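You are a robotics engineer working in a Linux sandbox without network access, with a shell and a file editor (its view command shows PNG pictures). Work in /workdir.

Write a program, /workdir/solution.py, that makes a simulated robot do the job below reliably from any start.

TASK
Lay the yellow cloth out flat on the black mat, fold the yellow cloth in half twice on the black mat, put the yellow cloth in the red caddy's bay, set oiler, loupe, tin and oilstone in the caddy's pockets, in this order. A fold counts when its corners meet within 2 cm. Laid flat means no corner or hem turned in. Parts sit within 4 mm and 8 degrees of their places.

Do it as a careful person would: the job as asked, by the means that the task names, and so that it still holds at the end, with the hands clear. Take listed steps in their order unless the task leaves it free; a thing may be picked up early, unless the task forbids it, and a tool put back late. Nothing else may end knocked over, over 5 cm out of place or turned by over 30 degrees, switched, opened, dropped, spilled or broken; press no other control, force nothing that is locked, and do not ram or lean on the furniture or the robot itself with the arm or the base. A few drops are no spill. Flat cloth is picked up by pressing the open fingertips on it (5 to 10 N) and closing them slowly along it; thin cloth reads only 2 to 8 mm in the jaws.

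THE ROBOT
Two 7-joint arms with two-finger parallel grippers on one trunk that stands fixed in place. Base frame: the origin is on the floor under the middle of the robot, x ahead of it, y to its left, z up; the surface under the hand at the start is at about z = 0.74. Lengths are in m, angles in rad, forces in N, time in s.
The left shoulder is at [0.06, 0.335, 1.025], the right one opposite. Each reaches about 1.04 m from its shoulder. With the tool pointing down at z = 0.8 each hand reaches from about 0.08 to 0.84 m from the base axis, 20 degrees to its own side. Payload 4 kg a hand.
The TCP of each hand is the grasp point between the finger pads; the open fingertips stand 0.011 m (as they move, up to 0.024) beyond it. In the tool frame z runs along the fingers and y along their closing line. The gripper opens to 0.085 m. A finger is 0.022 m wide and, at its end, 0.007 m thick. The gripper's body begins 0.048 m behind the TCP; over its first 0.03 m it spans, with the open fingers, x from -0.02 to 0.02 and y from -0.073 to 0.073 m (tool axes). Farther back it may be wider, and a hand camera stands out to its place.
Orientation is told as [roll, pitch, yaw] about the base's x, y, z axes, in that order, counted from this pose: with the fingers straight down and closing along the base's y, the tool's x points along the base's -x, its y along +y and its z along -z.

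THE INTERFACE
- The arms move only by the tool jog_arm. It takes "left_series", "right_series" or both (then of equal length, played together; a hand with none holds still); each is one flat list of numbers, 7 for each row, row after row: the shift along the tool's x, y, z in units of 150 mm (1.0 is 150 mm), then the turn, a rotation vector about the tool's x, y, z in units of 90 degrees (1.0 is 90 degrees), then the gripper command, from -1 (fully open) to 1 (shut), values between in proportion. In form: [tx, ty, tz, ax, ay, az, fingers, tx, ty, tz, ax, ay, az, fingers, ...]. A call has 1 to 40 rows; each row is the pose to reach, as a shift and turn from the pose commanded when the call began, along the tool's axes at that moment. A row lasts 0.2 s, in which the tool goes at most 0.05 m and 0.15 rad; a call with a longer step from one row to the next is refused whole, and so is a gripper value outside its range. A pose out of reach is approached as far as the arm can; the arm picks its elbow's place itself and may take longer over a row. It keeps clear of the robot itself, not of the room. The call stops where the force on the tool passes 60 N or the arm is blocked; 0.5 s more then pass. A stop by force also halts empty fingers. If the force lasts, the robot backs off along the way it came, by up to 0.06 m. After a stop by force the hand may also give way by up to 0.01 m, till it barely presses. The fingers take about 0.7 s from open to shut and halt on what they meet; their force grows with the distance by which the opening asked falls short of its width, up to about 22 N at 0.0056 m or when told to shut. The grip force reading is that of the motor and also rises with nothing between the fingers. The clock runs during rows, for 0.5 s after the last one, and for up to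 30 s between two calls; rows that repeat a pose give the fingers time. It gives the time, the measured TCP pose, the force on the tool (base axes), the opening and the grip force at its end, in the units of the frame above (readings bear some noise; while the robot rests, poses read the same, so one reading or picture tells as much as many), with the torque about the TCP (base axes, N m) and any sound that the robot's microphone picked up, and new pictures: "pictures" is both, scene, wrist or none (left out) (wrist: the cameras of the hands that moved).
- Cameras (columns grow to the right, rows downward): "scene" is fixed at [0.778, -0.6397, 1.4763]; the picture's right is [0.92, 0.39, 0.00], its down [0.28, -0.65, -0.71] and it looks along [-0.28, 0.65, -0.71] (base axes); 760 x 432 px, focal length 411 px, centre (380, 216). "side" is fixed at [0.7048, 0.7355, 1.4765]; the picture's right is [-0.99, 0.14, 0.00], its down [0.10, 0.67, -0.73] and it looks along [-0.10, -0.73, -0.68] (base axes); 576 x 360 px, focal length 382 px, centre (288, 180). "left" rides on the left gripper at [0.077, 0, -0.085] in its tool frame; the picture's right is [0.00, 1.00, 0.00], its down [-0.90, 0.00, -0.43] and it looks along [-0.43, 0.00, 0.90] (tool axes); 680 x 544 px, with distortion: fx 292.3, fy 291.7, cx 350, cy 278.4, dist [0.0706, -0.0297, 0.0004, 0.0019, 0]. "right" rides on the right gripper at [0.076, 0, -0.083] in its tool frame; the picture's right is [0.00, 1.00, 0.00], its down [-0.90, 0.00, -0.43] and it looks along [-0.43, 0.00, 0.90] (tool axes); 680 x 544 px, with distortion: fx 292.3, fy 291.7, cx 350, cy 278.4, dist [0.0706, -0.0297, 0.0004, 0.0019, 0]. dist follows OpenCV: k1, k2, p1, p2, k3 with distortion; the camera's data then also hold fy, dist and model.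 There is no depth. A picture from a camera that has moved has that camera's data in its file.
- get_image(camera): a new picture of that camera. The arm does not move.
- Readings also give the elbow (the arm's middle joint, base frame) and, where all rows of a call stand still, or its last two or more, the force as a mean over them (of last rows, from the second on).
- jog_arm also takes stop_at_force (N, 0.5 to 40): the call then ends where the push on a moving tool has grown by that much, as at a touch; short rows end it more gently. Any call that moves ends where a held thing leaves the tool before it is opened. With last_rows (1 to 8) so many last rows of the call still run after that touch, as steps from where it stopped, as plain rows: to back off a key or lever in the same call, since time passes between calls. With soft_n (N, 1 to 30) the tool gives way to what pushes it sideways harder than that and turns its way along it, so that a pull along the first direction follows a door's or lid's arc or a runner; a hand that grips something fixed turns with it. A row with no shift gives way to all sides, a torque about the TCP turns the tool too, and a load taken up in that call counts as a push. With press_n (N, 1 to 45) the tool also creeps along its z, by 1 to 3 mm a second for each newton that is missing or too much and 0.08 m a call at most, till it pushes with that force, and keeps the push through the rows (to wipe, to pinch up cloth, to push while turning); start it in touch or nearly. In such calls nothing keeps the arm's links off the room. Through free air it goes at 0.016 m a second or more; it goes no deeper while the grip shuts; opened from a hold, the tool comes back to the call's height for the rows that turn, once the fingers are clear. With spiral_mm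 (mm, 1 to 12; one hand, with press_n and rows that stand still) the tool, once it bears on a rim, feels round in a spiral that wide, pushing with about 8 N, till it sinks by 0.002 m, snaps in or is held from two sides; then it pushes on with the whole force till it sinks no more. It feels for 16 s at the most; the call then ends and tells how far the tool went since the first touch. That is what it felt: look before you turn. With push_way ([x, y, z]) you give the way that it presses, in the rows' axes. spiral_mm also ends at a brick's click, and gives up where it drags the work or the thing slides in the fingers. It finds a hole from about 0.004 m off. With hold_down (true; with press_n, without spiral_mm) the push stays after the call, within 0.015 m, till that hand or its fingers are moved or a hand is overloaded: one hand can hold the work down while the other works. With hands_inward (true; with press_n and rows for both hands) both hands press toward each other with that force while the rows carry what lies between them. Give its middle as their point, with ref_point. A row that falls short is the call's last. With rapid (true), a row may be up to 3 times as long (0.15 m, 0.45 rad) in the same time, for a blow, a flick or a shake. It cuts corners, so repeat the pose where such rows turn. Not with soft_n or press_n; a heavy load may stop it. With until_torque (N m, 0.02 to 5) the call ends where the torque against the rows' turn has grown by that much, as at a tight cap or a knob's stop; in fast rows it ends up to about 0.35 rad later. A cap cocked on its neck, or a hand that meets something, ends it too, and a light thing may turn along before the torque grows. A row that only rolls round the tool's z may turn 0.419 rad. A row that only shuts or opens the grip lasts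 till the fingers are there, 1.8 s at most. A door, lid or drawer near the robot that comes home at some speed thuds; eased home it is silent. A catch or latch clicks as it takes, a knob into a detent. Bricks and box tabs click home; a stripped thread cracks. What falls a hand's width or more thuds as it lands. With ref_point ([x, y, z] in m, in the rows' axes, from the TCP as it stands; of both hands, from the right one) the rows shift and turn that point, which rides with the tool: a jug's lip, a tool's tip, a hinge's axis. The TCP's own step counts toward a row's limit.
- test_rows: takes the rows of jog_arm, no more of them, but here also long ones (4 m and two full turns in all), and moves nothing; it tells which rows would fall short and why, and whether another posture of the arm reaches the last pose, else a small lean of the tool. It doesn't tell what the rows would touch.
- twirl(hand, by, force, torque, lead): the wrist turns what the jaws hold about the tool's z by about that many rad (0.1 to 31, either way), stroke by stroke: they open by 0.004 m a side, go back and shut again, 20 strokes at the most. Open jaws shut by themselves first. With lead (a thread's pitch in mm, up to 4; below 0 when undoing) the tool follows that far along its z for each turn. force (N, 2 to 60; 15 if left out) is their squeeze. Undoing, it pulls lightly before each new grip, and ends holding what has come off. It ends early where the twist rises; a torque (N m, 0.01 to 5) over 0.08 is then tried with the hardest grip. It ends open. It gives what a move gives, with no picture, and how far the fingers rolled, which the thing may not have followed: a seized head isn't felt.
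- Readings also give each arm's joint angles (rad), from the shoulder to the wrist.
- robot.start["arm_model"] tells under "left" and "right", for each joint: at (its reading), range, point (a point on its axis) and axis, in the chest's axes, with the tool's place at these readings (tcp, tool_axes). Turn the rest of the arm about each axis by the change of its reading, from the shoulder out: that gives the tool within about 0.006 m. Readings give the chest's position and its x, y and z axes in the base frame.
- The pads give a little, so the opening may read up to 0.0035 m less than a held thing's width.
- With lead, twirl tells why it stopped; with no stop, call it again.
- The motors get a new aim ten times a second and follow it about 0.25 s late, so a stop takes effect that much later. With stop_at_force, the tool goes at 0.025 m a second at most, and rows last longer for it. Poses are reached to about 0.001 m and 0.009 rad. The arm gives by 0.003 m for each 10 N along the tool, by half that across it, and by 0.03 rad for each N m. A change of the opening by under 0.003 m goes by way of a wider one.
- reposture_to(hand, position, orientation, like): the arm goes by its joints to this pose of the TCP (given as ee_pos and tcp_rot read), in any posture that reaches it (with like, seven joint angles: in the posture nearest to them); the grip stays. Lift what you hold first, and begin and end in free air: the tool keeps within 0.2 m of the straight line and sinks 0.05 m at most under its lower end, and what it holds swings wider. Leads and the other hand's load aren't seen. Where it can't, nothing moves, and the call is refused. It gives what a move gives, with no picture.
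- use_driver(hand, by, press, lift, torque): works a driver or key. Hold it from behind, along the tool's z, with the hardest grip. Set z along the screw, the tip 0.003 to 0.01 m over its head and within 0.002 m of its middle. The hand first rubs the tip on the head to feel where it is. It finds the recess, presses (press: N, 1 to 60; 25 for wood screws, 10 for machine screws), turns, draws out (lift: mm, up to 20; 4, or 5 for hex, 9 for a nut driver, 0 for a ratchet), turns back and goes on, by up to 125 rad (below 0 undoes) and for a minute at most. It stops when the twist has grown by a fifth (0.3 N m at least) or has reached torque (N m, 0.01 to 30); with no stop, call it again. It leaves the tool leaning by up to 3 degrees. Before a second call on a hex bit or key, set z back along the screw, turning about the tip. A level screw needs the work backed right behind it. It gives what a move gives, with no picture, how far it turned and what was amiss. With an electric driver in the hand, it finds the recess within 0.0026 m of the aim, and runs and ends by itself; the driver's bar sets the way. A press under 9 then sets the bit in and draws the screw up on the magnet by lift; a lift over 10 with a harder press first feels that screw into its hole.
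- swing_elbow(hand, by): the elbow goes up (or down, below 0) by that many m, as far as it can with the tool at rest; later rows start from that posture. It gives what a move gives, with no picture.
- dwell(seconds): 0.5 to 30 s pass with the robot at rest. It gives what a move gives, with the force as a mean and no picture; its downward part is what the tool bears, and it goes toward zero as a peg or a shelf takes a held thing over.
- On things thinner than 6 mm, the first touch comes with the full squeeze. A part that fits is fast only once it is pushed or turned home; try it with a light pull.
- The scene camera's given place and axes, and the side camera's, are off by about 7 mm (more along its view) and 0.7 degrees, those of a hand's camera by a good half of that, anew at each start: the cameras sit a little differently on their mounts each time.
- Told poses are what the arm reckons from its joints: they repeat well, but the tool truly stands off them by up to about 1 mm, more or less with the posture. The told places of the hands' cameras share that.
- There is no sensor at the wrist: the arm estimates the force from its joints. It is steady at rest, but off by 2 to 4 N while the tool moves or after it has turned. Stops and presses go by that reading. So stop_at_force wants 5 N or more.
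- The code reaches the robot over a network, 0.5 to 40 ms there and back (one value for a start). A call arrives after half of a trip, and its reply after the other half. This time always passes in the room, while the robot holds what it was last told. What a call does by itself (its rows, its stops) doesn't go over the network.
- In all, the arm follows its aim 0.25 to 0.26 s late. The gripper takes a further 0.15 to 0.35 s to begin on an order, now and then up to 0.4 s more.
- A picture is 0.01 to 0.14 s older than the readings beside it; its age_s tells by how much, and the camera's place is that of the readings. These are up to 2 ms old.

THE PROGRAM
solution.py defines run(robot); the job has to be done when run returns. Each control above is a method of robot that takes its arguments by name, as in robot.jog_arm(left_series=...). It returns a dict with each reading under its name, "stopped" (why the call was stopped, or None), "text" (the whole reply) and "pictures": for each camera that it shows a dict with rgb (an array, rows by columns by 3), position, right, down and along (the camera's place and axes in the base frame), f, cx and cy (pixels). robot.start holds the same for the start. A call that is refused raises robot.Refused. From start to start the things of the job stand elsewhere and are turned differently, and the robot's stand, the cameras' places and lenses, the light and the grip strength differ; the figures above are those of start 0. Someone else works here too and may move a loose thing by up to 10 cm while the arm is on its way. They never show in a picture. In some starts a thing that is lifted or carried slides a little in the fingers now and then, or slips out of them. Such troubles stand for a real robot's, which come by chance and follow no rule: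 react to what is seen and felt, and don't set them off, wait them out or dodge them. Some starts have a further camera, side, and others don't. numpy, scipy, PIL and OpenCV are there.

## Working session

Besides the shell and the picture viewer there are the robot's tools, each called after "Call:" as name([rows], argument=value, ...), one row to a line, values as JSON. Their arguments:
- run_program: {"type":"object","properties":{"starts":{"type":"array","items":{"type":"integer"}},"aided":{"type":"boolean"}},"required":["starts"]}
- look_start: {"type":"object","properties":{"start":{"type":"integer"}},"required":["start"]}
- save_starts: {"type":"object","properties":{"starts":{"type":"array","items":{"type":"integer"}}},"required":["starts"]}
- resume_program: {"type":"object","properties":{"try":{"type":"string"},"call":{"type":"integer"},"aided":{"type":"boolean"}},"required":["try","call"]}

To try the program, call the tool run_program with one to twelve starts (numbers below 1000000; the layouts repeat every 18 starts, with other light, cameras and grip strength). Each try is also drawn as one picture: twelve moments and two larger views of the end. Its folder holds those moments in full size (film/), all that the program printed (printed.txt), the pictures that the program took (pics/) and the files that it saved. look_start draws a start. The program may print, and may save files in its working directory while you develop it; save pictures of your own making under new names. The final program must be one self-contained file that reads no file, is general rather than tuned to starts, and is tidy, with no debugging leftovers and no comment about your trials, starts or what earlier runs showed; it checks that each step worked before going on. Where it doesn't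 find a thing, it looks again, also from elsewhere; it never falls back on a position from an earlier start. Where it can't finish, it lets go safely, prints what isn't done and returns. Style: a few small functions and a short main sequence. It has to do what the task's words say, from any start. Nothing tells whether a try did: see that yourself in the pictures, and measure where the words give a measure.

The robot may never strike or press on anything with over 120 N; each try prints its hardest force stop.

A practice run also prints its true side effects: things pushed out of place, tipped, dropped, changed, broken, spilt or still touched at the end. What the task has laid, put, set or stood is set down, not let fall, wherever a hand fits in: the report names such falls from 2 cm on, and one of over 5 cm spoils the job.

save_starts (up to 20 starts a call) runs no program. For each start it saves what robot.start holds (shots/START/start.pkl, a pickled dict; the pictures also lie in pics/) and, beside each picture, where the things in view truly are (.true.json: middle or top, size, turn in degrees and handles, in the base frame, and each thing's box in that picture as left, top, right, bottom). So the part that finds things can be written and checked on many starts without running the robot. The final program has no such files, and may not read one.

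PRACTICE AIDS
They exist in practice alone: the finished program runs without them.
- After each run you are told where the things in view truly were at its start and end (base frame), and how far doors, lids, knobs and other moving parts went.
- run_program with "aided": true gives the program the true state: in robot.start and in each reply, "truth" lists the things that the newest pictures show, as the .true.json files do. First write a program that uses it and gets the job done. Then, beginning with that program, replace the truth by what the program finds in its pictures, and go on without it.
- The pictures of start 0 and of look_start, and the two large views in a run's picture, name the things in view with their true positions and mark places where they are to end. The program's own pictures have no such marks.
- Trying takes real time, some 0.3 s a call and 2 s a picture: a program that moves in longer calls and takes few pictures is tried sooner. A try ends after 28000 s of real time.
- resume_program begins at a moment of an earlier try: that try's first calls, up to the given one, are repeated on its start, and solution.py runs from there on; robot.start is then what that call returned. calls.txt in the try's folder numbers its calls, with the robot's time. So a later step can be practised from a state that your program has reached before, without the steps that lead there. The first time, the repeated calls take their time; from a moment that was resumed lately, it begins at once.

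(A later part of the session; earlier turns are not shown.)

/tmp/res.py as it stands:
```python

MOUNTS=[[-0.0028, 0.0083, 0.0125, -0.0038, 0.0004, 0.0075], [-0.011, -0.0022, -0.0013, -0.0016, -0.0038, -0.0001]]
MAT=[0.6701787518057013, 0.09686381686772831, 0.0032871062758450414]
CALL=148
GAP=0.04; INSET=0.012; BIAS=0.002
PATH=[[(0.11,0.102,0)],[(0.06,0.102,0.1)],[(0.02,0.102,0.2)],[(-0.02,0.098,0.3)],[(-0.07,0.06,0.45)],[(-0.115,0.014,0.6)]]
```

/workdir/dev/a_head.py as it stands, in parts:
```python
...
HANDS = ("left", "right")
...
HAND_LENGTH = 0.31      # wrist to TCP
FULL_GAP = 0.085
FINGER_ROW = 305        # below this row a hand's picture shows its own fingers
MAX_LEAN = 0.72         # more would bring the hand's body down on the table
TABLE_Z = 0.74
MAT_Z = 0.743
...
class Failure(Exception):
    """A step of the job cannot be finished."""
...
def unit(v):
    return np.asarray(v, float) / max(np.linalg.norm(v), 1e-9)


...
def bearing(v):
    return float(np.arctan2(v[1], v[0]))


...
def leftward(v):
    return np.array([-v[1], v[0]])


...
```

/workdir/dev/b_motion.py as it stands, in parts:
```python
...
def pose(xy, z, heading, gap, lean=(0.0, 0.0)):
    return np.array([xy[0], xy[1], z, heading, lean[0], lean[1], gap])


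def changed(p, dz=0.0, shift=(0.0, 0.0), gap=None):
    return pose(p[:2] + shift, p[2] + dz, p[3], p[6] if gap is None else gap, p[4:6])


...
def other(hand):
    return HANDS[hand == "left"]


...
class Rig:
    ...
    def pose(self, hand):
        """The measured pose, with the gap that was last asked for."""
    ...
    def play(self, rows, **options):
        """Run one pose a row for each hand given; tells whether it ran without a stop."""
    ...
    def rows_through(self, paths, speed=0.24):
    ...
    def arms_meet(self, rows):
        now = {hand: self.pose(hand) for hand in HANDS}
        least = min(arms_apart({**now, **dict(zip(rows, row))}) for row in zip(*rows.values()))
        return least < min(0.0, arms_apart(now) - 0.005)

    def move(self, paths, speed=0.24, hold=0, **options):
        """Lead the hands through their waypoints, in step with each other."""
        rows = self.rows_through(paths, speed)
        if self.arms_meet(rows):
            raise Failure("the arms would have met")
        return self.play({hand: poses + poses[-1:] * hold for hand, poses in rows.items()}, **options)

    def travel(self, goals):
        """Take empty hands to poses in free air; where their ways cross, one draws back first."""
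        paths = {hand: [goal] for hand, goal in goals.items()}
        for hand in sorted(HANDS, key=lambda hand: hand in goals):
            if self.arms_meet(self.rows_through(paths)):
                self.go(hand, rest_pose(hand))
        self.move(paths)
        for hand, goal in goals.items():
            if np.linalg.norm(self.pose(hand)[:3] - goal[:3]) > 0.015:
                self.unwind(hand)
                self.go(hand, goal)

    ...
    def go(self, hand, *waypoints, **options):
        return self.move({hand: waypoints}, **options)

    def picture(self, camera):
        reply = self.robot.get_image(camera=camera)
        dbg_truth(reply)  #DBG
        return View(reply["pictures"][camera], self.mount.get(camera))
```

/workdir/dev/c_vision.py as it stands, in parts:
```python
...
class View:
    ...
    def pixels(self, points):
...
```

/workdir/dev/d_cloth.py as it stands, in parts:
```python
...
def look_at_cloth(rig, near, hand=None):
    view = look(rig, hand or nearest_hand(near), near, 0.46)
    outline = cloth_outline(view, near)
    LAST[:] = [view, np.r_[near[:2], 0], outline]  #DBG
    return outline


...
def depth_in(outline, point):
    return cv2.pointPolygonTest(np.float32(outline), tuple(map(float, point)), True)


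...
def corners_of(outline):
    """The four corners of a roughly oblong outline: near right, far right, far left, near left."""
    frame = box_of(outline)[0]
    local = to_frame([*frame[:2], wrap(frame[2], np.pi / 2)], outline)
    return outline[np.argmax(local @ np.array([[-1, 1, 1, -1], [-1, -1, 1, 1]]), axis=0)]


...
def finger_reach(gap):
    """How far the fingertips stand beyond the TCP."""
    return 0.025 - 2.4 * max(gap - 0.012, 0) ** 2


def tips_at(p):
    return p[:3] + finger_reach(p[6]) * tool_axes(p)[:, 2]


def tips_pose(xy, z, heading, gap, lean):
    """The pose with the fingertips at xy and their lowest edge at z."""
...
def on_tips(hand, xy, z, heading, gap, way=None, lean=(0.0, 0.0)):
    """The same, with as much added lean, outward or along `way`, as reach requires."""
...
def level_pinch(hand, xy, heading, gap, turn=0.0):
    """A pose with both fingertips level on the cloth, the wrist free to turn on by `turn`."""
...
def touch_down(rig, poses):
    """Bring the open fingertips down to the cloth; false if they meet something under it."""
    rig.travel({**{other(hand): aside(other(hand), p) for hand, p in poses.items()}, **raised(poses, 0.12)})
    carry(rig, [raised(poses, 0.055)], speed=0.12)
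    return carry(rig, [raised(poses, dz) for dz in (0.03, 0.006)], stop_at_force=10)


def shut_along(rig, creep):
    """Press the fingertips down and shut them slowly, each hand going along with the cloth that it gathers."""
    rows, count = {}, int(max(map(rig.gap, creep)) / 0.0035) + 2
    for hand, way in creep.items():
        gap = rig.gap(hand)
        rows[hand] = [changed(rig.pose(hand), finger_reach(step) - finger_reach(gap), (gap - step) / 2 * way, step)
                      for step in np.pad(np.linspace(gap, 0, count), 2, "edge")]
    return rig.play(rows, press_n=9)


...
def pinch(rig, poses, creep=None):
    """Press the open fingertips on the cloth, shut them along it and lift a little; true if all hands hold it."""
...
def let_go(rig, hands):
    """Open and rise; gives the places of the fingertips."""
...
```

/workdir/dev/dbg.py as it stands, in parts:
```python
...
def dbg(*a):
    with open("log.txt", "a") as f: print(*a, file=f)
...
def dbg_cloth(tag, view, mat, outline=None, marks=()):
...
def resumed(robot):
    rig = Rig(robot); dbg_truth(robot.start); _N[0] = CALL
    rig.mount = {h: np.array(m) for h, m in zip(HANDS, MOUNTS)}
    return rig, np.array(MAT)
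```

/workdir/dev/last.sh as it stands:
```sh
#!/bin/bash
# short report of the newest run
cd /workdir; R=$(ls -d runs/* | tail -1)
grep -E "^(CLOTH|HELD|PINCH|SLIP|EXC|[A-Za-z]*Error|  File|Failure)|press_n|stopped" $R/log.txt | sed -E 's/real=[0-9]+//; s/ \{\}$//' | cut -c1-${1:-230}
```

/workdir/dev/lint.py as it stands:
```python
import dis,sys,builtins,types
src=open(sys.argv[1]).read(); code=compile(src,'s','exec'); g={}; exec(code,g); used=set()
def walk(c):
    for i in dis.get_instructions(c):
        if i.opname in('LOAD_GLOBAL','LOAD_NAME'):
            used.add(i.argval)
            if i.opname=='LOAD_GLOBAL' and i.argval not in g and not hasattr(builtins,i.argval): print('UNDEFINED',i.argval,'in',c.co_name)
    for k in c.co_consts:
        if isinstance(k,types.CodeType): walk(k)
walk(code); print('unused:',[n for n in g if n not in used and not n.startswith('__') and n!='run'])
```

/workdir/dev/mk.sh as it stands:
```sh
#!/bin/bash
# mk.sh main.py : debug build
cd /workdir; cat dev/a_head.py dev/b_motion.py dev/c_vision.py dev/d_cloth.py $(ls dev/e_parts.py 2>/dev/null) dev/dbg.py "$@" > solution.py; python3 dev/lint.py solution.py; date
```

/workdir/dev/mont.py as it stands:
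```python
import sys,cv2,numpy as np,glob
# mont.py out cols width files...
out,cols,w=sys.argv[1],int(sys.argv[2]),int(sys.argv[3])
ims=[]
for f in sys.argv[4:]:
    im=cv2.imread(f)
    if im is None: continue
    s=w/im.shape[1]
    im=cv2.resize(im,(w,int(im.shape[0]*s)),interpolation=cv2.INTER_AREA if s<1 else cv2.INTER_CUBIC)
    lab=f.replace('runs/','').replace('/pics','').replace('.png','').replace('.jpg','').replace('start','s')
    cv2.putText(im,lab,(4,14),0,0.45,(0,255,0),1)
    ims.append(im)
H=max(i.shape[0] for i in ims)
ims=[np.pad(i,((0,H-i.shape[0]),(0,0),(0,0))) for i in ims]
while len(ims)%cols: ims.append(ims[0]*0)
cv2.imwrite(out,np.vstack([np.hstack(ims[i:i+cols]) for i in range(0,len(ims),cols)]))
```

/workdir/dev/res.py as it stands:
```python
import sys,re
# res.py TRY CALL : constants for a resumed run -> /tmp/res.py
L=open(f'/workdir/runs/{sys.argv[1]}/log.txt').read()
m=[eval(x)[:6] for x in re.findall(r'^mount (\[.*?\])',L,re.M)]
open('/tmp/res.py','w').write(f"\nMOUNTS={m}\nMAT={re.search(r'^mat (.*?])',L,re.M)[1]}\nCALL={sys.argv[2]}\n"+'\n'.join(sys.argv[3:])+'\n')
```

Call:
resume_program(try="010_start1", call=148, aided=true)

```text
start 1: the program ran to its end; ended at 406 s after 24 calls; force stops 0; side effects: none; picture: runs/016_start1/film.png
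truly, at the start (base frame, m): yellow cloth middle [0.387, -0.197, 0.756], its own corners [[0.313, -0.264, 0.741], [0.369, -0.156, 0.741], [0.421, -0.118, 0.762], [0.328, -0.276, 0.744]], 25% lying open; black mat top [0.67, 0.095, 0.743], turned -90.0 degrees; red caddy's bay top [0.732, -0.26, 0.744], turned -90.0 degrees; black loupe middle [0.413, -0.075, 0.76], turned -11.0 degrees; small oiler middle [0.525, -0.432, 0.799], turned 89.0 degrees; marking blue tin middle [0.468, -0.208, 0.756], turned -169.0 degrees; orange oilstone middle [0.483, -0.337, 0.752], turned 46.0 degrees; red caddy middle [0.7, -0.26, 0.755], turned -90.0 degrees; blue plug middle [0.682, -0.483, 0.751], turned -90.0 degrees; blue lead middle [0.562, -0.525, 0.746]; blue plug middle [0.682, -0.567, 0.751], turned -90.0 degrees; yellow plug middle [0.682, -0.633, 0.751], turned -90.0 degrees; yellow lead middle [0.562, -0.675, 0.746]
truly, at the end (base frame, m): yellow cloth middle [0.57, 0.073, 0.746], its own corners [[0.631, 0.221, 0.75], [0.621, 0.215, 0.757], [0.632, -0.077, 0.744], [0.632, -0.073, 0.746]], 50% lying open; black mat top [0.67, 0.095, 0.743], turned -90.0 degrees; red caddy's bay top [0.732, -0.26, 0.744], turned -90.0 degrees; black loupe middle [0.413, -0.075, 0.76], turned -11.0 degrees; small oiler middle [0.525, -0.432, 0.799], turned 89.0 degrees; marking blue tin middle [0.468, -0.208, 0.756], turned -169.0 degrees; orange oilstone middle [0.483, -0.337, 0.752], turned 46.0 degrees; red caddy middle [0.7, -0.26, 0.755], turned -90.0 degrees; blue lead middle [0.562, -0.525, 0.746]; blue plug middle [0.682, -0.483, 0.751], turned -90.0 degrees
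truly, parts that move: door lever turns from 0 (shut) to 40 (open) degrees: -0 at the start, -0 to -0 on the way, -0 at the end
```

```bash
cd /workdir; dev/last.sh; R=$(ls -d runs/* | tail -1); tail -3 $R/calls.txt
```

```text
  #154 t=385.2  {'press_n': 9} | l [0.629, 0.212, 0.769, -1.563, 0.004, 0.0] gap=0.0047 F=[-0.6, 0.2, 1.6] | r [0.629, -0.058, 0.769, 1.575, 0.003, 0.004] gap=0.0035 F=[-1.0, 0.8, 3.5] stopped in row 14 (right hand): the held thin
  #155 t=387.9  {'press_n': 9} | l [0.63, 0.211, 0.768, -1.563, 0.007, 0.005] gap=0.0023 F=[-0.7, 0.8, 9.0] | r [0.63, -0.058, 0.769, 1.575, 0.007, 0.0] gap=0.002 F=[-2.7, -1.9, 9.7]
HELD (0.11, 0.102, 0) tip [738, 77, 104] [[7, 146, 1], [-61, 138, 2], [-59, -153, 2], [18, -146, 1]]
HELD (0.06, 0.102, 0.1) tip [688, 77, 102] [[57, 146, 1], [-11, 138, 2], [-8, -153, 1], [61, -146, 1]]
HELD (0.02, 0.102, 0.2) tip [648, 77, 104] [[54, 145, 1], [22, 139, 5], [30, -153, 2], [52, -146, 1]]
HELD (-0.02, 0.098, 0.3) tip [608, 75, 100] [[59, 148, 1], [45, 142, 6], [60, -150, 1], [64, -144, 1]]
HELD (-0.07, 0.06, 0.45) tip [558, 77, 63] [[97, 144, 1], [89, 139, 10], [92, -153, 1], [95, -148, 2]]
HELD (-0.115, 0.014, 0.6) tip [513, 75, 18] [[118, 146, 8], [107, 140, 14], [119, -153, 1], [119, -148, 3]]
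CLOTH after [[0.631, 0.221, 0.75], [0.621, 0.215, 0.757], [0.632, -0.077, 0.744], [0.632, -0.073, 0.746]] 0.5 0.761 hems [0.014, 0.292, 0.004, 0.294]
170 402.4 s jog_arm
171 405.5 s jog_arm
172 405.5 s get_image
```

```bash
cd /workdir; python3 dev/res.py 010_start1 148 "GAP=0.04; INSET=0.012; BIAS=0.002" "
PATH=[]
for l,sh in ((0,1),(0.6,1),(0,0),(0.6,0),(0.3,1),(0.6,1),(0,1),(0.6,0)):
    PATH+=[[(0.0,0.135,l),(0.11,0.135,l)], [(0.0,0.095,l),(-0.1,0.014,l)] if sh else [(0.06,0.135,l),(-0.1,0.014,l)]]
"; dev/mk.sh /tmp/res.py dev/e9.py >/dev/null
```

```text
(no output)
```

Call:
resume_program(try="010_start1", call=148, aided=true)

```text
start 1: the program ran to its end; ended at 452 s after 44 calls; force stops 0; side effects: none; picture: runs/017_start1/film.png
truly, at the start (base frame, m): yellow cloth middle [0.387, -0.197, 0.756], its own corners [[0.313, -0.264, 0.741], [0.369, -0.156, 0.741], [0.421, -0.118, 0.762], [0.328, -0.276, 0.744]], 25% lying open; black mat top [0.67, 0.095, 0.743], turned -90.0 degrees; red caddy's bay top [0.732, -0.26, 0.744], turned -90.0 degrees; black loupe middle [0.413, -0.075, 0.76], turned -11.0 degrees; small oiler middle [0.525, -0.432, 0.799], turned 89.0 degrees; marking blue tin middle [0.468, -0.208, 0.756], turned -169.0 degrees; orange oilstone middle [0.483, -0.337, 0.752], turned 46.0 degrees; red caddy middle [0.7, -0.26, 0.755], turned -90.0 degrees; blue plug middle [0.682, -0.483, 0.751], turned -90.0 degrees; blue lead middle [0.562, -0.525, 0.746]; blue plug middle [0.682, -0.567, 0.751], turned -90.0 degrees; yellow plug middle [0.682, -0.633, 0.751], turned -90.0 degrees; yellow lead middle [0.562, -0.675, 0.746]
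truly, at the end (base frame, m): yellow cloth middle [0.586, 0.075, 0.746], its own corners [[0.644, 0.224, 0.748], [0.635, 0.217, 0.756], [0.649, -0.076, 0.744], [0.649, -0.07, 0.746]], 50% lying open; black mat top [0.67, 0.095, 0.743], turned -90.0 degrees; red caddy's bay top [0.732, -0.26, 0.744], turned -90.0 degrees; black loupe middle [0.413, -0.075, 0.76], turned -11.0 degrees; small oiler middle [0.525, -0.432, 0.799], turned 89.0 degrees; marking blue tin middle [0.468, -0.208, 0.756], turned -169.0 degrees; orange oilstone middle [0.483, -0.337, 0.752], turned 46.0 degrees; red caddy middle [0.7, -0.26, 0.755], turned -90.0 degrees; blue lead middle [0.562, -0.525, 0.746]; blue plug middle [0.682, -0.483, 0.751], turned -90.0 degrees
truly, parts that move: door lever turns from 0 (shut) to 40 (open) degrees: -0 at the start, -0 to -0 on the way, -0 at the end
```

```bash
cd /workdir; dev/last.sh; R=$(ls -d runs/* | tail -1); tail -1 $R/calls.txt
```

```text
  #154 t=383.3  {'press_n': 9} | l [0.628, 0.212, 0.769, -1.559, 0.002, 0.0] gap=0.0023 F=[-0.6, -0.3, 0.9] | r [0.63, -0.058, 0.769, 1.575, 0.005, 0.005] gap=0.0035 F=[-1.4, -1.2, 2.6] stopped in row 14 (right hand): the held thi
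  #155 t=386.4  {'press_n': 9} | l [0.629, 0.211, 0.768, -1.559, 0.008, -0.002] gap=0.0023 F=[-2.0, 0.6, 8.2] | r [0.63, -0.058, 0.769, 1.575, 0.011, 0.005] gap=0.0023 F=[-3.7, -0.6, 9.3]
HELD (0.11, 0.135, 0) tip [738, 77, 135] [[-10, 144, 19], [-10, 139, 14], [-9, -155, 14], [-5, -147, 21]]
HELD (-0.1, 0.014, 0) tip [529, 76, 14] [[115, 147, 1], [106, 141, 10], [113, -154, 1], [117, -148, 1]]
HELD (0.11, 0.135, 0.6) tip [738, 77, 139] [[-5, 147, 32], [1, 141, 21], [-6, -154, 15], [-3, -144, 26]]
HELD (-0.1, 0.014, 0.6) tip [528, 76, 18] [[117, 147, 8], [108, 141, 13], [120, -152, 1], [120, -146, 3]]
HELD (0.11, 0.135, 0) tip [738, 77, 136] [[-8, 146, 21], [-9, 140, 17], [-2, -154, 12], [0, -146, 20]]
HELD (-0.1, 0.014, 0) tip [528, 77, 14] [[114, 147, 5], [102, 140, 14], [116, -152, 1], [118, -148, 1]]
HELD (0.11, 0.135, 0.6) tip [738, 77, 139] [[-4, 147, 31], [3, 141, 22], [-8, -153, 15], [-3, -143, 28]]
HELD (-0.1, 0.014, 0.6) tip [528, 75, 19] [[118, 147, 7], [108, 140, 14], [118, -153, 1], [119, -147, 2]]
HELD (0.11, 0.135, 0.3) tip [738, 78, 137] [[-3, 147, 26], [1, 140, 18], [-1, -154, 12], [2, -145, 23]]
HELD (-0.1, 0.014, 0.3) tip [528, 76, 17] [[116, 148, 4], [107, 142, 13], [121, -151, 1], [120, -146, 3]]
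HELD (0.11, 0.135, 0.6) tip [738, 77, 138] [[-1, 147, 30], [6, 141, 21], [-1, -153, 14], [3, -143, 27]]
HELD (-0.1, 0.014, 0.6) tip [528, 76, 19] [[117, 147, 6], [108, 140, 14], [120, -153, 1], [118, -147, 3]]
HELD (0.11, 0.135, 0) tip [738, 77, 136] [[-9, 146, 16], [-8, 140, 17], [-1, -155, 12], [1, -146, 21]]
HELD (-0.1, 0.014, 0) tip [528, 76, 14] [[115, 148, 2], [107, 142, 12], [119, -152, 1], [117, -145, 3]]
HELD (0.11, 0.135, 0.6) tip [739, 77, 138] [[-6, 147, 29], [1, 140, 19], [-6, -154, 14], [-2, -144, 27]]
HELD (-0.1, 0.014, 0.6) tip [527, 76, 18] [[117, 148, 5], [108, 141, 13], [122, -152, 1], [122, -146, 3]]
CLOTH after [[0.644, 0.224, 0.748], [0.635, 0.217, 0.756], [0.649, -0.076, 0.744], [0.649, -0.07, 0.746]] 0.5 0.761 hems [0.014, 0.294, 0.006, 0.294]
192 452.4 s get_image
```

```bash
cd /workdir; cat > dev/e10.py <<'E'

def probe(rig, tag):
    v = rig.picture("scene")
    c = np.array(TRUTH["yellow cloth"]["own_corners"]); t = np.mean([tips_at(rig.pose(h)) for h in HANDS if rig.grip[h] == 0] or [[0, 0, 0]], 0)
    dbg("HELD", tag, "tip", np.round(t * 1000 - [0, 0, 743]).astype(int).tolist(), np.round((c - [t[0], t[1], MAT_Z]) * 1000).astype(int).tolist(), "spread", int(1000 * np.linalg.norm(c[:, None] - c, axis=2).max()))
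    u = v.pixels(t * [1, 1, 0.5] + [0, 0.03, 0.37]).astype(int)
    _N[1] += 1
    cv2.imwrite(f"p{_N[1]:02d}.jpg", v.rgb[max(u[1] - 55, 0):u[1] + 55, u[0] - 55:u[0] + 55, ::-1], [1, 98])

def path(rig, poses, way, PATH, side=0):
    for seg in PATH:
        rig.move({hand: [on_tips(hand, tips_at(p)[:2] + x * way + (s[0] if s else 0) * leftward(way), MAT_Z + h, p[3], 0, lean=lean * way) for x, h, lean, *s in seg] for hand, p in poses.items()}, speed=0.1)
        probe(rig, str(seg[-1]))
    let_go(rig, list(poses))

@guarded
def run(robot):
    rig, mat = resumed(robot)
    o = look_at_cloth(rig, mat); c = corners_of(o)
    middles = c[2:].mean(0), c[:2].mean(0)
    line = unit(middles[0] - middles[1]); way = -leftward(line)
    poses = {hand: level_pinch(hand, middle - side * (0.012 - depth_in(o, middle)) * line + 0.002 * way, bearing(line), 0.04) for hand, middle, side in zip(HANDS, middles, (1, -1))}
    assert pinch(rig, poses)
    path(rig, poses, way, [[(0.1, 0.1, 0.2), (0.13, 0.13, 0.3), (0.02, 0.095, 0.5), (-0.08, 0.014, 0.5)]])
    o = look_at_cloth(rig, mat); c = corners_of(o)
    way = unit(c[2:].mean(0) - c[:2].mean(0))
    poses = {"right": level_pinch("right", c.mean(0) + 0.003 * way - OFF * leftward(way), bearing(way) - np.pi / 2, GAP2)}
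    dbg_cloth("half", *LAST, [tips_at(poses["right"])])
    assert pinch(rig, poses)
    path(rig, poses, way, PATH2)
    o = look_at_cloth(rig, mat, "right"); c = corners_of(o)
    way = unit(c[2:].mean(0) - c[:2].mean(0)); m = c[:2].mean(0); m = m - depth_in(o, m) * way
    poses = {"right": level_pinch("right", m + IN3 * way, bearing(way) - TURN3, GAP3)}
    dbg_cloth("quarter", *LAST, [tips_at(poses["right"])])
    assert pinch(rig, poses)
    bay = np.array(TRUTH["red caddy's bay"]["top"][:2]); way = np.array([0, 1.0]); d = bay - tips_at(poses["right"])[:2]
    path(rig, poses, way, [[(d[1] + x, h, l, -d[0]) for x, h, l in seg] for seg in PATH3])
    look_at_cloth(rig, bay, "right"); dbg_cloth("end", *LAST)
E
python3 dev/res.py 010_start1 148 "GAP2=0.045; OFF=0; IN3=0.02; TURN3=np.pi/2; GAP3=0.045" "
PATH2=[]
for l in (0,0.5,0.5):
    PATH2+=[[(0.1,0.145,l)], [(-0.02,0.1,l),(-0.13,0.014,l)]]
PATH3=[[(0.13,0.08,0.3)],[(0.02,0.07,0.3)],[(-0.075,0.012,0.3)]]
"; dev/mk.sh /tmp/res.py dev/e10.py >/dev/null
```

```text
(no output)
```

Call:
resume_program(try="010_start1", call=148, aided=true)

```text
start 1: the program ran to its end; ended at 463 s after 49 calls; force stops 0; side effects: none; picture: runs/018_start1/film.png
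truly, at the start (base frame, m): yellow cloth middle [0.387, -0.197, 0.756], its own corners [[0.313, -0.264, 0.741], [0.369, -0.156, 0.741], [0.421, -0.118, 0.762], [0.328, -0.276, 0.744]], 25% lying open; black mat top [0.67, 0.095, 0.743], turned -90.0 degrees; red caddy's bay top [0.732, -0.26, 0.744], turned -90.0 degrees; black loupe middle [0.413, -0.075, 0.76], turned -11.0 degrees; small oiler middle [0.525, -0.432, 0.799], turned 89.0 degrees; marking blue tin middle [0.468, -0.208, 0.756], turned -169.0 degrees; orange oilstone middle [0.483, -0.337, 0.752], turned 46.0 degrees; red caddy middle [0.7, -0.26, 0.755], turned -90.0 degrees; blue plug middle [0.682, -0.483, 0.751], turned -90.0 degrees; blue lead middle [0.562, -0.525, 0.746]; blue plug middle [0.682, -0.567, 0.751], turned -90.0 degrees; yellow plug middle [0.682, -0.633, 0.751], turned -90.0 degrees; yellow lead middle [0.562, -0.675, 0.746]
truly, at the end (base frame, m): yellow cloth middle [0.712, -0.247, 0.754], its own corners [[0.788, -0.244, 0.745], [0.658, -0.163, 0.779], [0.677, -0.144, 0.794], [0.779, -0.205, 0.755]], 32% lying open; black mat top [0.67, 0.095, 0.743], turned -90.0 degrees; red caddy's bay top [0.732, -0.26, 0.744], turned -90.0 degrees; black loupe middle [0.413, -0.075, 0.76], turned -11.0 degrees; small oiler middle [0.525, -0.432, 0.799], turned 89.0 degrees; marking blue tin middle [0.468, -0.208, 0.756], turned -169.0 degrees; orange oilstone middle [0.483, -0.337, 0.752], turned 46.0 degrees; red caddy middle [0.7, -0.26, 0.755], turned -90.0 degrees; blue plug middle [0.682, -0.483, 0.751], turned -90.0 degrees
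```

```bash
cd /workdir; dev/last.sh; R=$(ls -d runs/* | tail -1); python3 dev/mont.py /tmp/m.png 4 380 $R/p0[3478].jpg $R/p1*.jpg $R/d*.jpg
```

```text
  #154 t=388.6  {'press_n': 9} | l [0.627, 0.212, 0.768, -1.563, 0.007, -0.003] gap=0.0035 F=[-2.9, -0.2, 9.4] | r [0.629, -0.058, 0.769, 1.577, 0.005, 0.004] gap=0.0031 F=[0.4, 0.6, 7.3]
HELD (-0.08, 0.014, 0.5) tip [548, 75, 17] [[118, 145, 8], [107, 138, 14], [114, -154, 1], [119, -148, 1]] spread 299
CLOTH half [[0.666, 0.22, 0.75], [0.656, 0.213, 0.757], [0.662, -0.079, 0.744], [0.667, -0.073, 0.744]] 0.48 0.767 hems [0.014, 0.292, 0.008, 0.293]
  #165 t=411.7  {'press_n': 9} | r [0.602, 0.077, 0.769, 0.002, 0.007, 0.0] gap=0.002 F=[0.5, -2.3, 9.4]
HELD (0.1, 0.145, 0) tip [599, 177, 147] [[65, -7, 18], [45, 44, 12], [16, -142, 1], [58, 2, 20]] spread 188
HELD (-0.13, 0.014, 0) tip [601, -52, 14] [[87, 116, 1], [-63, 192, 10], [13, 81, 1], [66, 124, 6]] spread 168
HELD (0.1, 0.145, 0.5) tip [599, 177, 147] [[58, 33, 17], [-65, -26, 9], [9, -134, 1], [40, 9, 12]] spread 174
HELD (-0.13, 0.014, 0.5) tip [599, -52, 18] [[56, 126, 2], [-76, 181, 13], [19, 89, 1], [49, 130, 9]] spread 143
HELD (0.1, 0.145, 0.5) tip [600, 177, 148] [[48, 24, 16], [-82, -43, 4], [4, -125, 1], [36, -2, 12]] spread 156
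HELD (-0.13, 0.014, 0.5) tip [599, -53, 18] [[50, 127, 1], [-86, 171, 18], [6, 92, 1], [46, 133, 8]] spread 143
CLOTH quarter [[0.649, 0.074, 0.744], [0.513, 0.118, 0.76], [0.605, 0.039, 0.744], [0.646, 0.08, 0.751]] 0.28 0.785 hems [0.144, 0.122, 0.058, 0.01]
  #186 t=450.8  {'press_n': 9} | r [0.618, -0.049, 0.769, 0.201, 0.011, 0.002] gap=0.0027 F=[1.3, -0.5, 9.6]
HELD (np.float64(-0.08188305539975727), 0.08, 0.3, np.float64(-0.11828399231871256)) tip [732, -130, 83] [[47, 49, 1], [-148, 111, 15], [-120, 163, 8], [23, 98, 7]] spread 205
HELD (np.float64(-0.19188305539975728), 0.07, 0.3, np.float64(-0.11828399231871256)) tip [732, -241, 73] [[50, 60, 2], [-112, 160, 9], [-71, 205, 6], [50, 117, 28]] spread 190
HELD (np.float64(-0.2868830553997573), 0.012, 0.3, np.float64(-0.11828399231871256)) tip [733, -334, 14] [[55, 90, 2], [-75, 171, 36], [-56, 190, 51], [46, 129, 11]] spread 157
CLOTH end [[0.788, -0.244, 0.745], [0.658, -0.163, 0.779], [0.677, -0.144, 0.794], [0.779, -0.205, 0.755]] 0.32 0.794 hems [0.157, 0.031, 0.125, 0.041]
```

View /tmp/m.png

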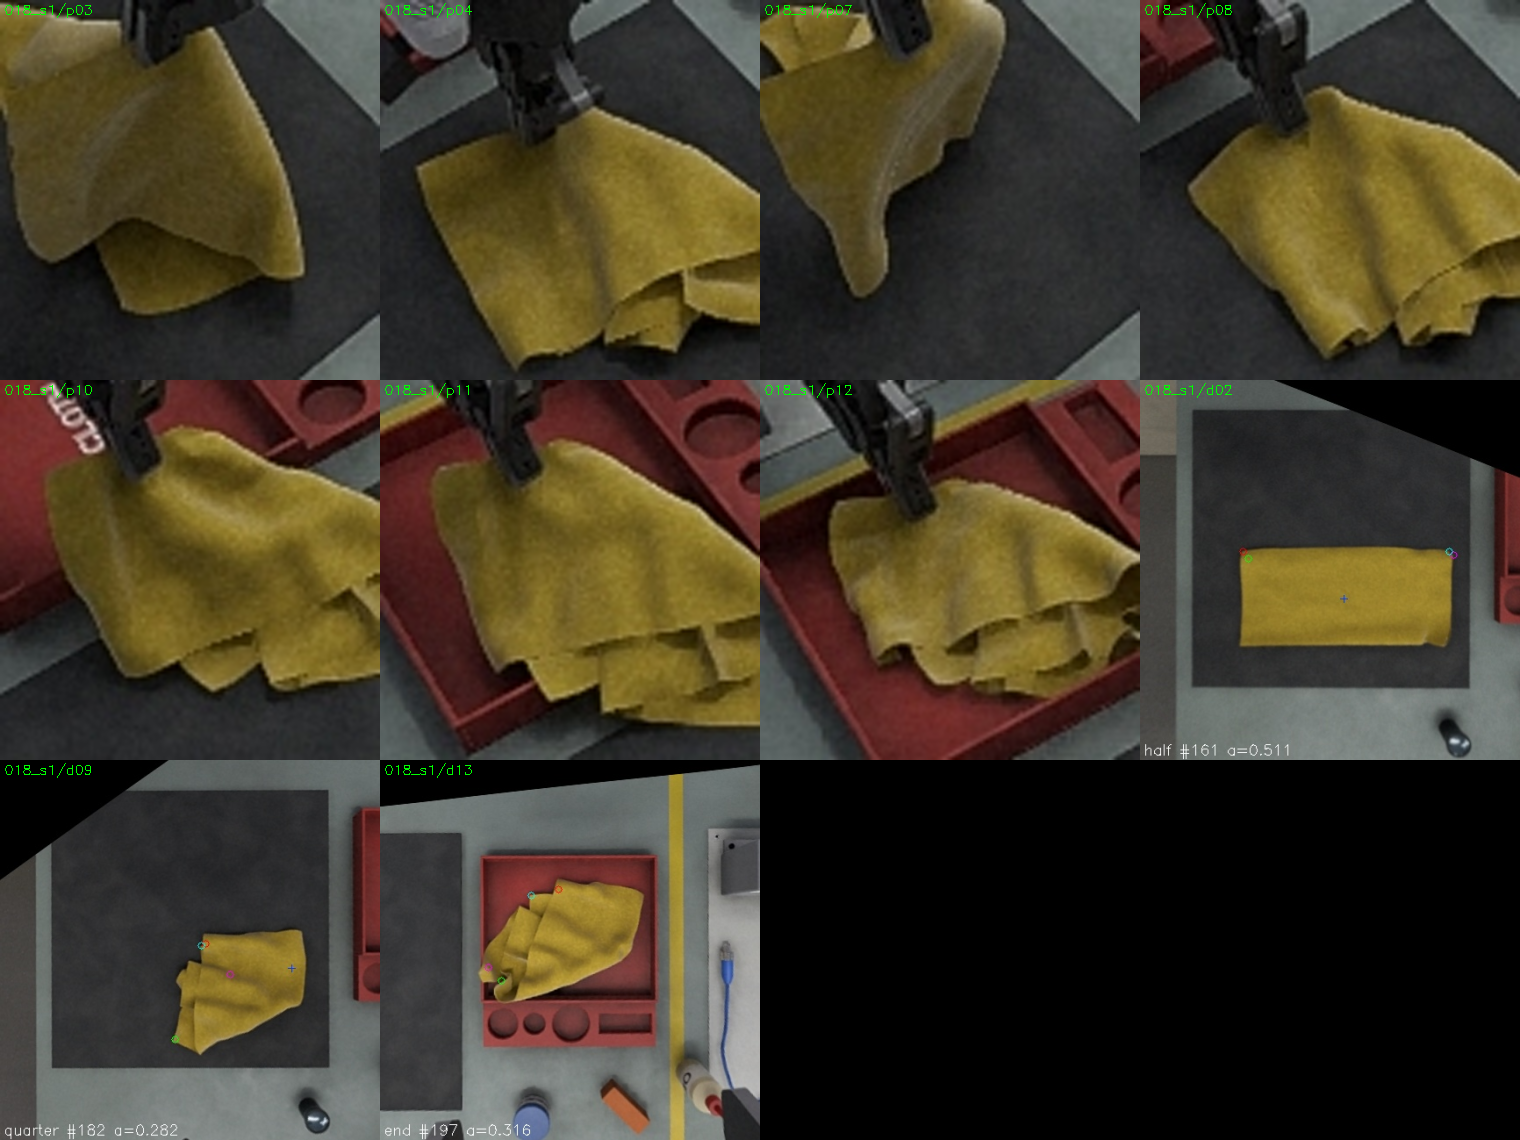

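```bash
cd /workdir; sed -i 's/def shut_along(rig, creep):/def shut_along(rig, creep, force=9):/; s/return rig.play(rows, press_n=9)/return rig.play(rows, press_n=force)/' dev/d_cloth.py
cat > dev/e11.py <<'E'

def lengths(rig):
    rig.picture("scene"); c = np.array(TRUTH["yellow cloth"]["own_corners"])
    return np.round(1000 * np.array([c[0, 1], c[3, 1], c[1, 1], c[2, 1]])).astype(int)

@guarded
def run(robot):
    rig, mat = resumed(robot)
    o = look_at_cloth(rig, mat); c = corners_of(o)
    way = unit(c[2:].mean(0) - c[:2].mean(0))
    for dy, dx, gap, force in TESTS:
        a = lengths(rig)
        poses = {"right": level_pinch("right", c.mean(0) + dy * way - dx * leftward(way), bearing(way) - np.pi / 2, gap)}
        touch_down(rig, poses)
        n = next(k for k in range(5) if shut_along(rig, {"right": np.zeros(2)}, force))
        b = lengths(rig); g = rig.gap("right")
        p = rig.pose("right")
        rig.play({"right": [changed(p, finger_reach(s) - finger_reach(0), gap=s) for s in np.linspace(0.005, gap, 14)]}, press_n=6)
        let_go(rig, ["right"])
        dbg("HELD", dy, dx, gap, force, "gap", g, "restarts", n, "top/bottom ends moved", (b - a).tolist(), "after", (lengths(rig) - a).tolist())
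    look_at_cloth(rig, mat); dbg_cloth("end", *LAST)
E
python3 dev/res.py 010_start1 161 "TESTS=[(0,0,0.045,18),(0.085,0,0.06,9),(-0.085,0,0.045,5),(0.04,0.045,0.045,9),(-0.04,0.0,0.045,28)]"; dev/mk.sh /tmp/res.py dev/e11.py >/dev/null; sed -n 159,163p runs/018_start1/calls.txt
```

```text
159 397.9 s jog_arm
160 400.9 s jog_arm
161 400.9 s get_image
162 403.7 s jog_arm
163 404.8 s jog_arm
```

Call:
resume_program(try="018_start1", call=161, aided=true)

```text
start 1: the program ran to its end; ended at 522 s after 58 calls; force stops 1, the hardest at 60 N; side effects: none; picture: runs/019_start1/film.png
truly, at the start (base frame, m): yellow cloth middle [0.387, -0.197, 0.756], its own corners [[0.313, -0.264, 0.741], [0.369, -0.156, 0.741], [0.421, -0.118, 0.762], [0.328, -0.276, 0.744]], 25% lying open; black mat top [0.67, 0.095, 0.743], turned -90.0 degrees; red caddy's bay top [0.732, -0.26, 0.744], turned -90.0 degrees; black loupe middle [0.413, -0.075, 0.76], turned -11.0 degrees; small oiler middle [0.525, -0.432, 0.799], turned 89.0 degrees; marking blue tin middle [0.468, -0.208, 0.756], turned -169.0 degrees; orange oilstone middle [0.483, -0.337, 0.752], turned 46.0 degrees; red caddy middle [0.7, -0.26, 0.755], turned -90.0 degrees; blue plug middle [0.682, -0.483, 0.751], turned -90.0 degrees; blue lead middle [0.562, -0.525, 0.746]; blue plug middle [0.682, -0.567, 0.751], turned -90.0 degrees; yellow plug middle [0.682, -0.633, 0.751], turned -90.0 degrees; yellow lead middle [0.562, -0.675, 0.746]
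truly, at the end (base frame, m): yellow cloth middle [0.612, 0.078, 0.75], its own corners [[0.697, 0.152, 0.744], [0.66, 0.224, 0.753], [0.662, -0.064, 0.745], [0.68, -0.026, 0.744]], 44% lying open; black mat top [0.67, 0.095, 0.743], turned -90.0 degrees; red caddy's bay top [0.732, -0.26, 0.744], turned -90.0 degrees; black loupe middle [0.413, -0.075, 0.76], turned -11.0 degrees; small oiler middle [0.525, -0.432, 0.799], turned 89.0 degrees; marking blue tin middle [0.468, -0.208, 0.756], turned -169.0 degrees; orange oilstone middle [0.483, -0.337, 0.752], turned 46.0 degrees; red caddy middle [0.7, -0.26, 0.755], turned -90.0 degrees; blue lead middle [0.562, -0.525, 0.746]; blue plug middle [0.682, -0.483, 0.751], turned -90.0 degrees
```

```bash
cd /workdir; dev/last.sh | grep -v press_n
```

```text
  #172 t=424.9   | r [0.599, 0.076, 0.782, 0.004, -0.002, -0.007] gap=0.0378 F=[-0.8, 0.4, -3.2] MISS 0.105 q=[0.658, 1.134, 0.035, 0.798, -0.028, 1.215, -0.63] stopped in row 3 (right hand): the held thing left the tool; the comm
HELD 0 0 0.045 18 gap 0.0023 restarts 0 top/bottom ends moved [-14, 18, 0, 6] after [-12, 16, 1, 4]
  #182 t=444.8   | r [0.597, 0.154, 0.778, -0.0, 0.079, -0.026] gap=0.0386 F=[-2.1, -2.1, -5.1] MISS 0.107 q=[0.778, 1.274, 0.079, 0.49, -0.003, 1.339, -0.757] stopped in row 4 (right hand): the held thing left the tool; the comma
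HELD 0.085 0 0.06 9 gap 0.0105 restarts 0 top/bottom ends moved [3, 9, 2, 10] after [10, 9, 11, 10]
  #185 t=445.6   | l [0.45, 0.521, 1.0, 0.447, 0.0, 0.0] gap=0.0846 F=[0.3, 0.1, -1.1] MISS 0.170 q=[-0.258, 0.342, 0.278, 1.602, -0.098, 1.211, 0.108] | r [0.598, 0.153, 0.769, -0.001, 0.068, -0.032] gap=0.0425 F=[-0.1, -0.5, 1.0
  #196 t=470.7   | r [0.602, -0.007, 0.79, 0.009, 0.019, 0.016] gap=0.0382 F=[0.3, 0.8, 1.5] MISS 0.096 q=[0.529, 0.988, -0.012, 1.103, 0.007, 1.026, -0.529] stops so far: 1, the hardest at 60 N stopped in row 3 (right hand): the 
HELD -0.085 0 0.045 5 gap 0.002 restarts 0 top/bottom ends moved [-60, 1, 0, 0] after [-60, -1, 0, -1]
HELD 0.04 0.045 0.045 9 gap 0.0043 restarts 0 top/bottom ends moved [-6, 15, -3, 1] after [-6, 14, -1, 1]
HELD -0.04 0.0 0.045 28 gap 0.0023 restarts 0 top/bottom ends moved [0, 13, 0, 4] after [0, 9, 0, 1]
CLOTH end [[0.697, 0.152, 0.744], [0.66, 0.224, 0.753], [0.662, -0.064, 0.745], [0.68, -0.026, 0.744]] 0.44 0.782 hems [0.081, 0.288, 0.042, 0.179]
```

```bash
cd /workdir; sed -n '/#182 /,/#187 /p' runs/019_start1/log.txt | cut -c1-700 | grep -E "#18[45]"; python3 - <<'E'
s=open('dev/b_motion.py').read()
old=s[s.index('    def move(self'):s.index('    def travel')]
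new='''    def move(self, paths, speed=0.24, hold=0, **options):
        """Lead the hands through their waypoints, in step with each other."""
        rows = self.rows_through(paths, speed)
        if self.arms_meet(rows):
            raise Failure("the arms would have met")
        rows = {hand: poses + poses[-1:] * hold for hand, poses in rows.items()}
        for _ in range(4):
            if self.play(rows, **options):
                return True
            # Cloth that slides off an open finger also ends a call; the move then goes on.
            hand = next(iter(rows))
            if "left the tool" not in self.state["stopped"] or any(self.gap(h) < EMPTY and self.grip[h] == 0 for h in rows):
                break
            reached = np.argmin([np.linalg.norm(p[:6] - self.pose(hand)[:6]) for p in rows[hand]])
            rows = self.rows_through({hand: poses[reached:] for hand, poses in rows.items()})
        return False

'''
open('dev/b_motion.py','w').write(s.replace(old,new))
s=open('dev/a_head.py').read()
open('dev/a_head.py','w').write(s.replace("FULL_GAP = 0.085\n","FULL_GAP = 0.085\nEMPTY = 0.0006          # shut fingers that read less hold nothing\n"))
s=open('dev/e10.py').read()
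open('dev/x_common.py','w').write(s[:s.index('@guarded')])
E
cat > dev/e12.py <<'E'

@guarded
def run(robot):
    rig, mat = resumed(robot)
    o = look_at_cloth(rig, mat); c = corners_of(o)
    way = unit(c[2:].mean(0) - c[:2].mean(0)); across = -leftward(way)
    O = c[[0, 3]].mean(0); O = O - depth_in(o, O) * across + BIAS * way
    poses = {"right": level_pinch("right", O + IN1 * across, bearing(across), GAP1)}
    if IN2:
        touch_down(rig, poses)
        any(shut_along(rig, {"right": np.zeros(2)}) for k in range(4))
        probe(rig, "stage1")
        let_go(rig, ["right"]); probe(rig, "released")
        poses = {"right": level_pinch("right", O + IN2 * across, bearing(across), GAP2)}
        touch_down(rig, poses)
        rig.go("right", *[tips_pose(tips_at(poses["right"])[:2], MAT_Z + H2, poses["right"][3], g, poses["right"][4:6]) for g in np.linspace(GAP2, 0, 12)], hold=2)
        dbg("HELD gap", rig.gap("right")); probe(rig, "stage2")
    else:
        assert pinch(rig, poses); probe(rig, "pinched")
    path(rig, poses, way, PATH2)
    o = look_at_cloth(rig, mat, "right"); dbg_cloth("quarter", *LAST)
E
cat > /tmp/p2.txt <<'E'
PATH2=[]
for l in (0,0.5):
    PATH2+=[[(0.1,0.15,l)], [(-0.02,0.1,l),(-0.13,0.014,l)]]
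E
python3 dev/res.py 010_start1 161 "BIAS=0.003; IN1=0.025; GAP1=0.05; IN2=0" "$(cat /tmp/p2.txt)"; dev/mk.sh /tmp/res.py dev/x_common.py dev/e12.py >/dev/null
```

```text
  #185 t=445.6 real=198  | l [0.45, 0.521, 1.0, 0.447, 0.0, 0.0] gap=0.0846 F=[0.3, 0.1, -1.1] MISS 0.170 q=[-0.258, 0.342, 0.278, 1.602, -0.098, 1.211, 0.108] | r [0.598, 0.153, 0.769, -0.001, 0.068, -0.032] gap=0.0425 F=[-0.1, -0.5, 1.0] MISS 0.199 q=[0.775, 1.297, 0.079, 0.468, -0.005, 1.351, -0.756] stops so far: 1, the hardest at 60 N stopped in row 1 (right hand): the force on the tool passed its limit at 60 N (the readings are from after the stop); the commanded pose is now the measured one
```

Call:
resume_program(try="018_start1", call=161, aided=true)

```text
start 1: the program ran to its end; ended at 435 s after 20 calls; force stops 0; side effects: none; picture: runs/020_start1/film.png
truly, at the start (base frame, m): yellow cloth middle [0.387, -0.197, 0.756], its own corners [[0.313, -0.264, 0.741], [0.369, -0.156, 0.741], [0.421, -0.118, 0.762], [0.328, -0.276, 0.744]], 25% lying open; black mat top [0.67, 0.095, 0.743], turned -90.0 degrees; red caddy's bay top [0.732, -0.26, 0.744], turned -90.0 degrees; black loupe middle [0.413, -0.075, 0.76], turned -11.0 degrees; small oiler middle [0.525, -0.432, 0.799], turned 89.0 degrees; marking blue tin middle [0.468, -0.208, 0.756], turned -169.0 degrees; orange oilstone middle [0.483, -0.337, 0.752], turned 46.0 degrees; red caddy middle [0.7, -0.26, 0.755], turned -90.0 degrees; blue plug middle [0.682, -0.483, 0.751], turned -90.0 degrees; blue lead middle [0.562, -0.525, 0.746]; blue plug middle [0.682, -0.567, 0.751], turned -90.0 degrees; yellow plug middle [0.682, -0.633, 0.751], turned -90.0 degrees; yellow lead middle [0.562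, -0.675, 0.746]
truly, at the end (base frame, m): yellow cloth middle [0.552, 0.017, 0.755], its own corners [[0.614, 0.077, 0.747], [0.49, 0.087, 0.778], [0.516, 0.12, 0.744], [0.581, 0.082, 0.751]], 28% lying open; black mat top [0.67, 0.095, 0.743], turned -90.0 degrees; red caddy's bay top [0.732, -0.26, 0.744], turned -90.0 degrees; black loupe middle [0.413, -0.075, 0.76], turned -11.0 degrees; small oiler middle [0.525, -0.432, 0.799], turned 89.0 degrees; marking blue tin middle [0.468, -0.208, 0.756], turned -169.0 degrees; orange oilstone middle [0.483, -0.337, 0.752], turned 46.0 degrees
```

```bash
cd /workdir; dev/last.sh; python3 dev/res.py 010_start1 161 "BIAS=0.003; IN1=0.008; GAP1=0.06; IN2=0.058; GAP2=0.07; H2=0.004" "$(cat /tmp/p2.txt)"; dev/mk.sh /tmp/res.py dev/x_common.py dev/e12.py >/dev/null
```

```text
  #167 t=416.3  {'press_n': 9} | r [0.56, 0.082, 0.769, 0.004, 0.004, 0.005] gap=0.0035 F=[2.1, -2.0, 9.9]
HELD pinched tip [557, 81, 16] [[85, 130, 8], [75, 126, 13], [81, -150, 1], [84, -142, 2]] spread 280
HELD (0.1, 0.15, 0) tip [557, 180, 151] [[42, 32, 21], [-28, 46, 1], [1, -51, 1], [43, -21, 1]] spread 101
HELD (-0.13, 0.014, 0) tip [559, -48, 15] [[56, 134, 1], [-58, 152, 14], [-16, 148, 1], [38, 136, 13]] spread 116
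HELD (0.1, 0.15, 0.5) tip [557, 181, 152] [[42, 6, 22], [-63, 48, 19], [-25, -28, 1], [29, -44, 1]] spread 131
HELD (-0.13, 0.014, 0.5) tip [558, -49, 17] [[55, 124, 5], [-69, 135, 35], [-43, 169, 1], [22, 130, 12]] spread 128
CLOTH quarter [[0.614, 0.077, 0.747], [0.49, 0.087, 0.778], [0.516, 0.12, 0.744], [0.581, 0.082, 0.751]] 0.28 0.782 hems [0.128, 0.054, 0.076, 0.034]
```

Call:
resume_program(try="018_start1", call=161, aided=true)

```text
start 1: the program ran to its end; ended at 449 s after 27 calls; force stops 0; side effects: none; picture: runs/021_start1/film.png
truly, at the start (base frame, m): yellow cloth middle [0.387, -0.197, 0.756], its own corners [[0.313, -0.264, 0.741], [0.369, -0.156, 0.741], [0.421, -0.118, 0.762], [0.328, -0.276, 0.744]], 25% lying open; black mat top [0.67, 0.095, 0.743], turned -90.0 degrees; red caddy's bay top [0.732, -0.26, 0.744], turned -90.0 degrees; black loupe middle [0.413, -0.075, 0.76], turned -11.0 degrees; small oiler middle [0.525, -0.432, 0.799], turned 89.0 degrees; marking blue tin middle [0.468, -0.208, 0.756], turned -169.0 degrees; orange oilstone middle [0.483, -0.337, 0.752], turned 46.0 degrees; red caddy middle [0.7, -0.26, 0.755], turned -90.0 degrees; blue plug middle [0.682, -0.483, 0.751], turned -90.0 degrees; blue lead middle [0.562, -0.525, 0.746]; blue plug middle [0.682, -0.567, 0.751], turned -90.0 degrees; yellow plug middle [0.682, -0.633, 0.751], turned -90.0 degrees; yellow lead middle [0.562, -0.675, 0.746]
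truly, at the end (base frame, m): yellow cloth middle [0.585, 0.031, 0.755], its own corners [[0.655, 0.072, 0.744], [0.56, 0.13, 0.767], [0.591, 0.086, 0.744], [0.634, 0.09, 0.752]], 27% lying open; black mat top [0.67, 0.095, 0.743], turned -90.0 degrees; red caddy's bay top [0.732, -0.26, 0.744], turned -90.0 degrees; black loupe middle [0.413, -0.075, 0.76], turned -11.0 degrees; small oiler middle [0.525, -0.432, 0.799], turned 89.0 degrees; marking blue tin middle [0.468, -0.208, 0.756], turned -169.0 degrees; orange oilstone middle [0.483, -0.337, 0.752], turned 46.0 degrees
```

```bash
cd /workdir; dev/last.sh; A=runs/020_start1; B=runs/021_start1; python3 dev/mont.py /tmp/m.png 5 330 $A/p0[123].jpg $A/d*.jpg $B/p0[12345].jpg $B/d*.jpg
```

```text
  #167 t=414.6  {'press_n': 9} | r [0.542, 0.082, 0.769, -0.004, 0.009, 0.002] gap=0.0035 F=[0.4, -0.9, 8.6]
HELD stage1 tip [543, 82, 1] [[105, 136, 12], [95, 127, 16], [101, -159, 1], [105, -150, 3]] spread 295
HELD released tip [0, 0, -743] [[651, 220, 9], [641, 212, 14], [644, -77, 1], [648, -68, 2]] spread 297
HELD gap 0.0101
HELD stage2 tip [590, 82, 4] [[62, 130, 10], [53, 125, 14], [54, -159, 2], [60, -143, 2]] spread 289
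HELD (0.1, 0.15, 0) tip [590, 181, 152] [[56, 10, 27], [17, 30, 9], [17, -89, 1], [52, -8, 13]] spread 119
HELD (-0.13, 0.014, 0) tip [591, -48, 14] [[62, 125, 4], [-12, 180, 17], [18, 131, 1], [54, 134, 8]] spread 93
HELD (0.1, 0.15, 0.5) tip [591, 182, 152] [[57, 19, 27], [1, 18, 8], [2, -95, 1], [34, 5, 8]] spread 129
HELD (-0.13, 0.014, 0.5) tip [591, -47, 19] [[64, 119, 1], [-32, 177, 24], [0, 133, 1], [43, 137, 10]] spread 114
CLOTH quarter [[0.655, 0.072, 0.744], [0.56, 0.13, 0.767], [0.591, 0.086, 0.744], [0.634, 0.09, 0.752]] 0.27 0.789 hems [0.114, 0.059, 0.044, 0.029]
```

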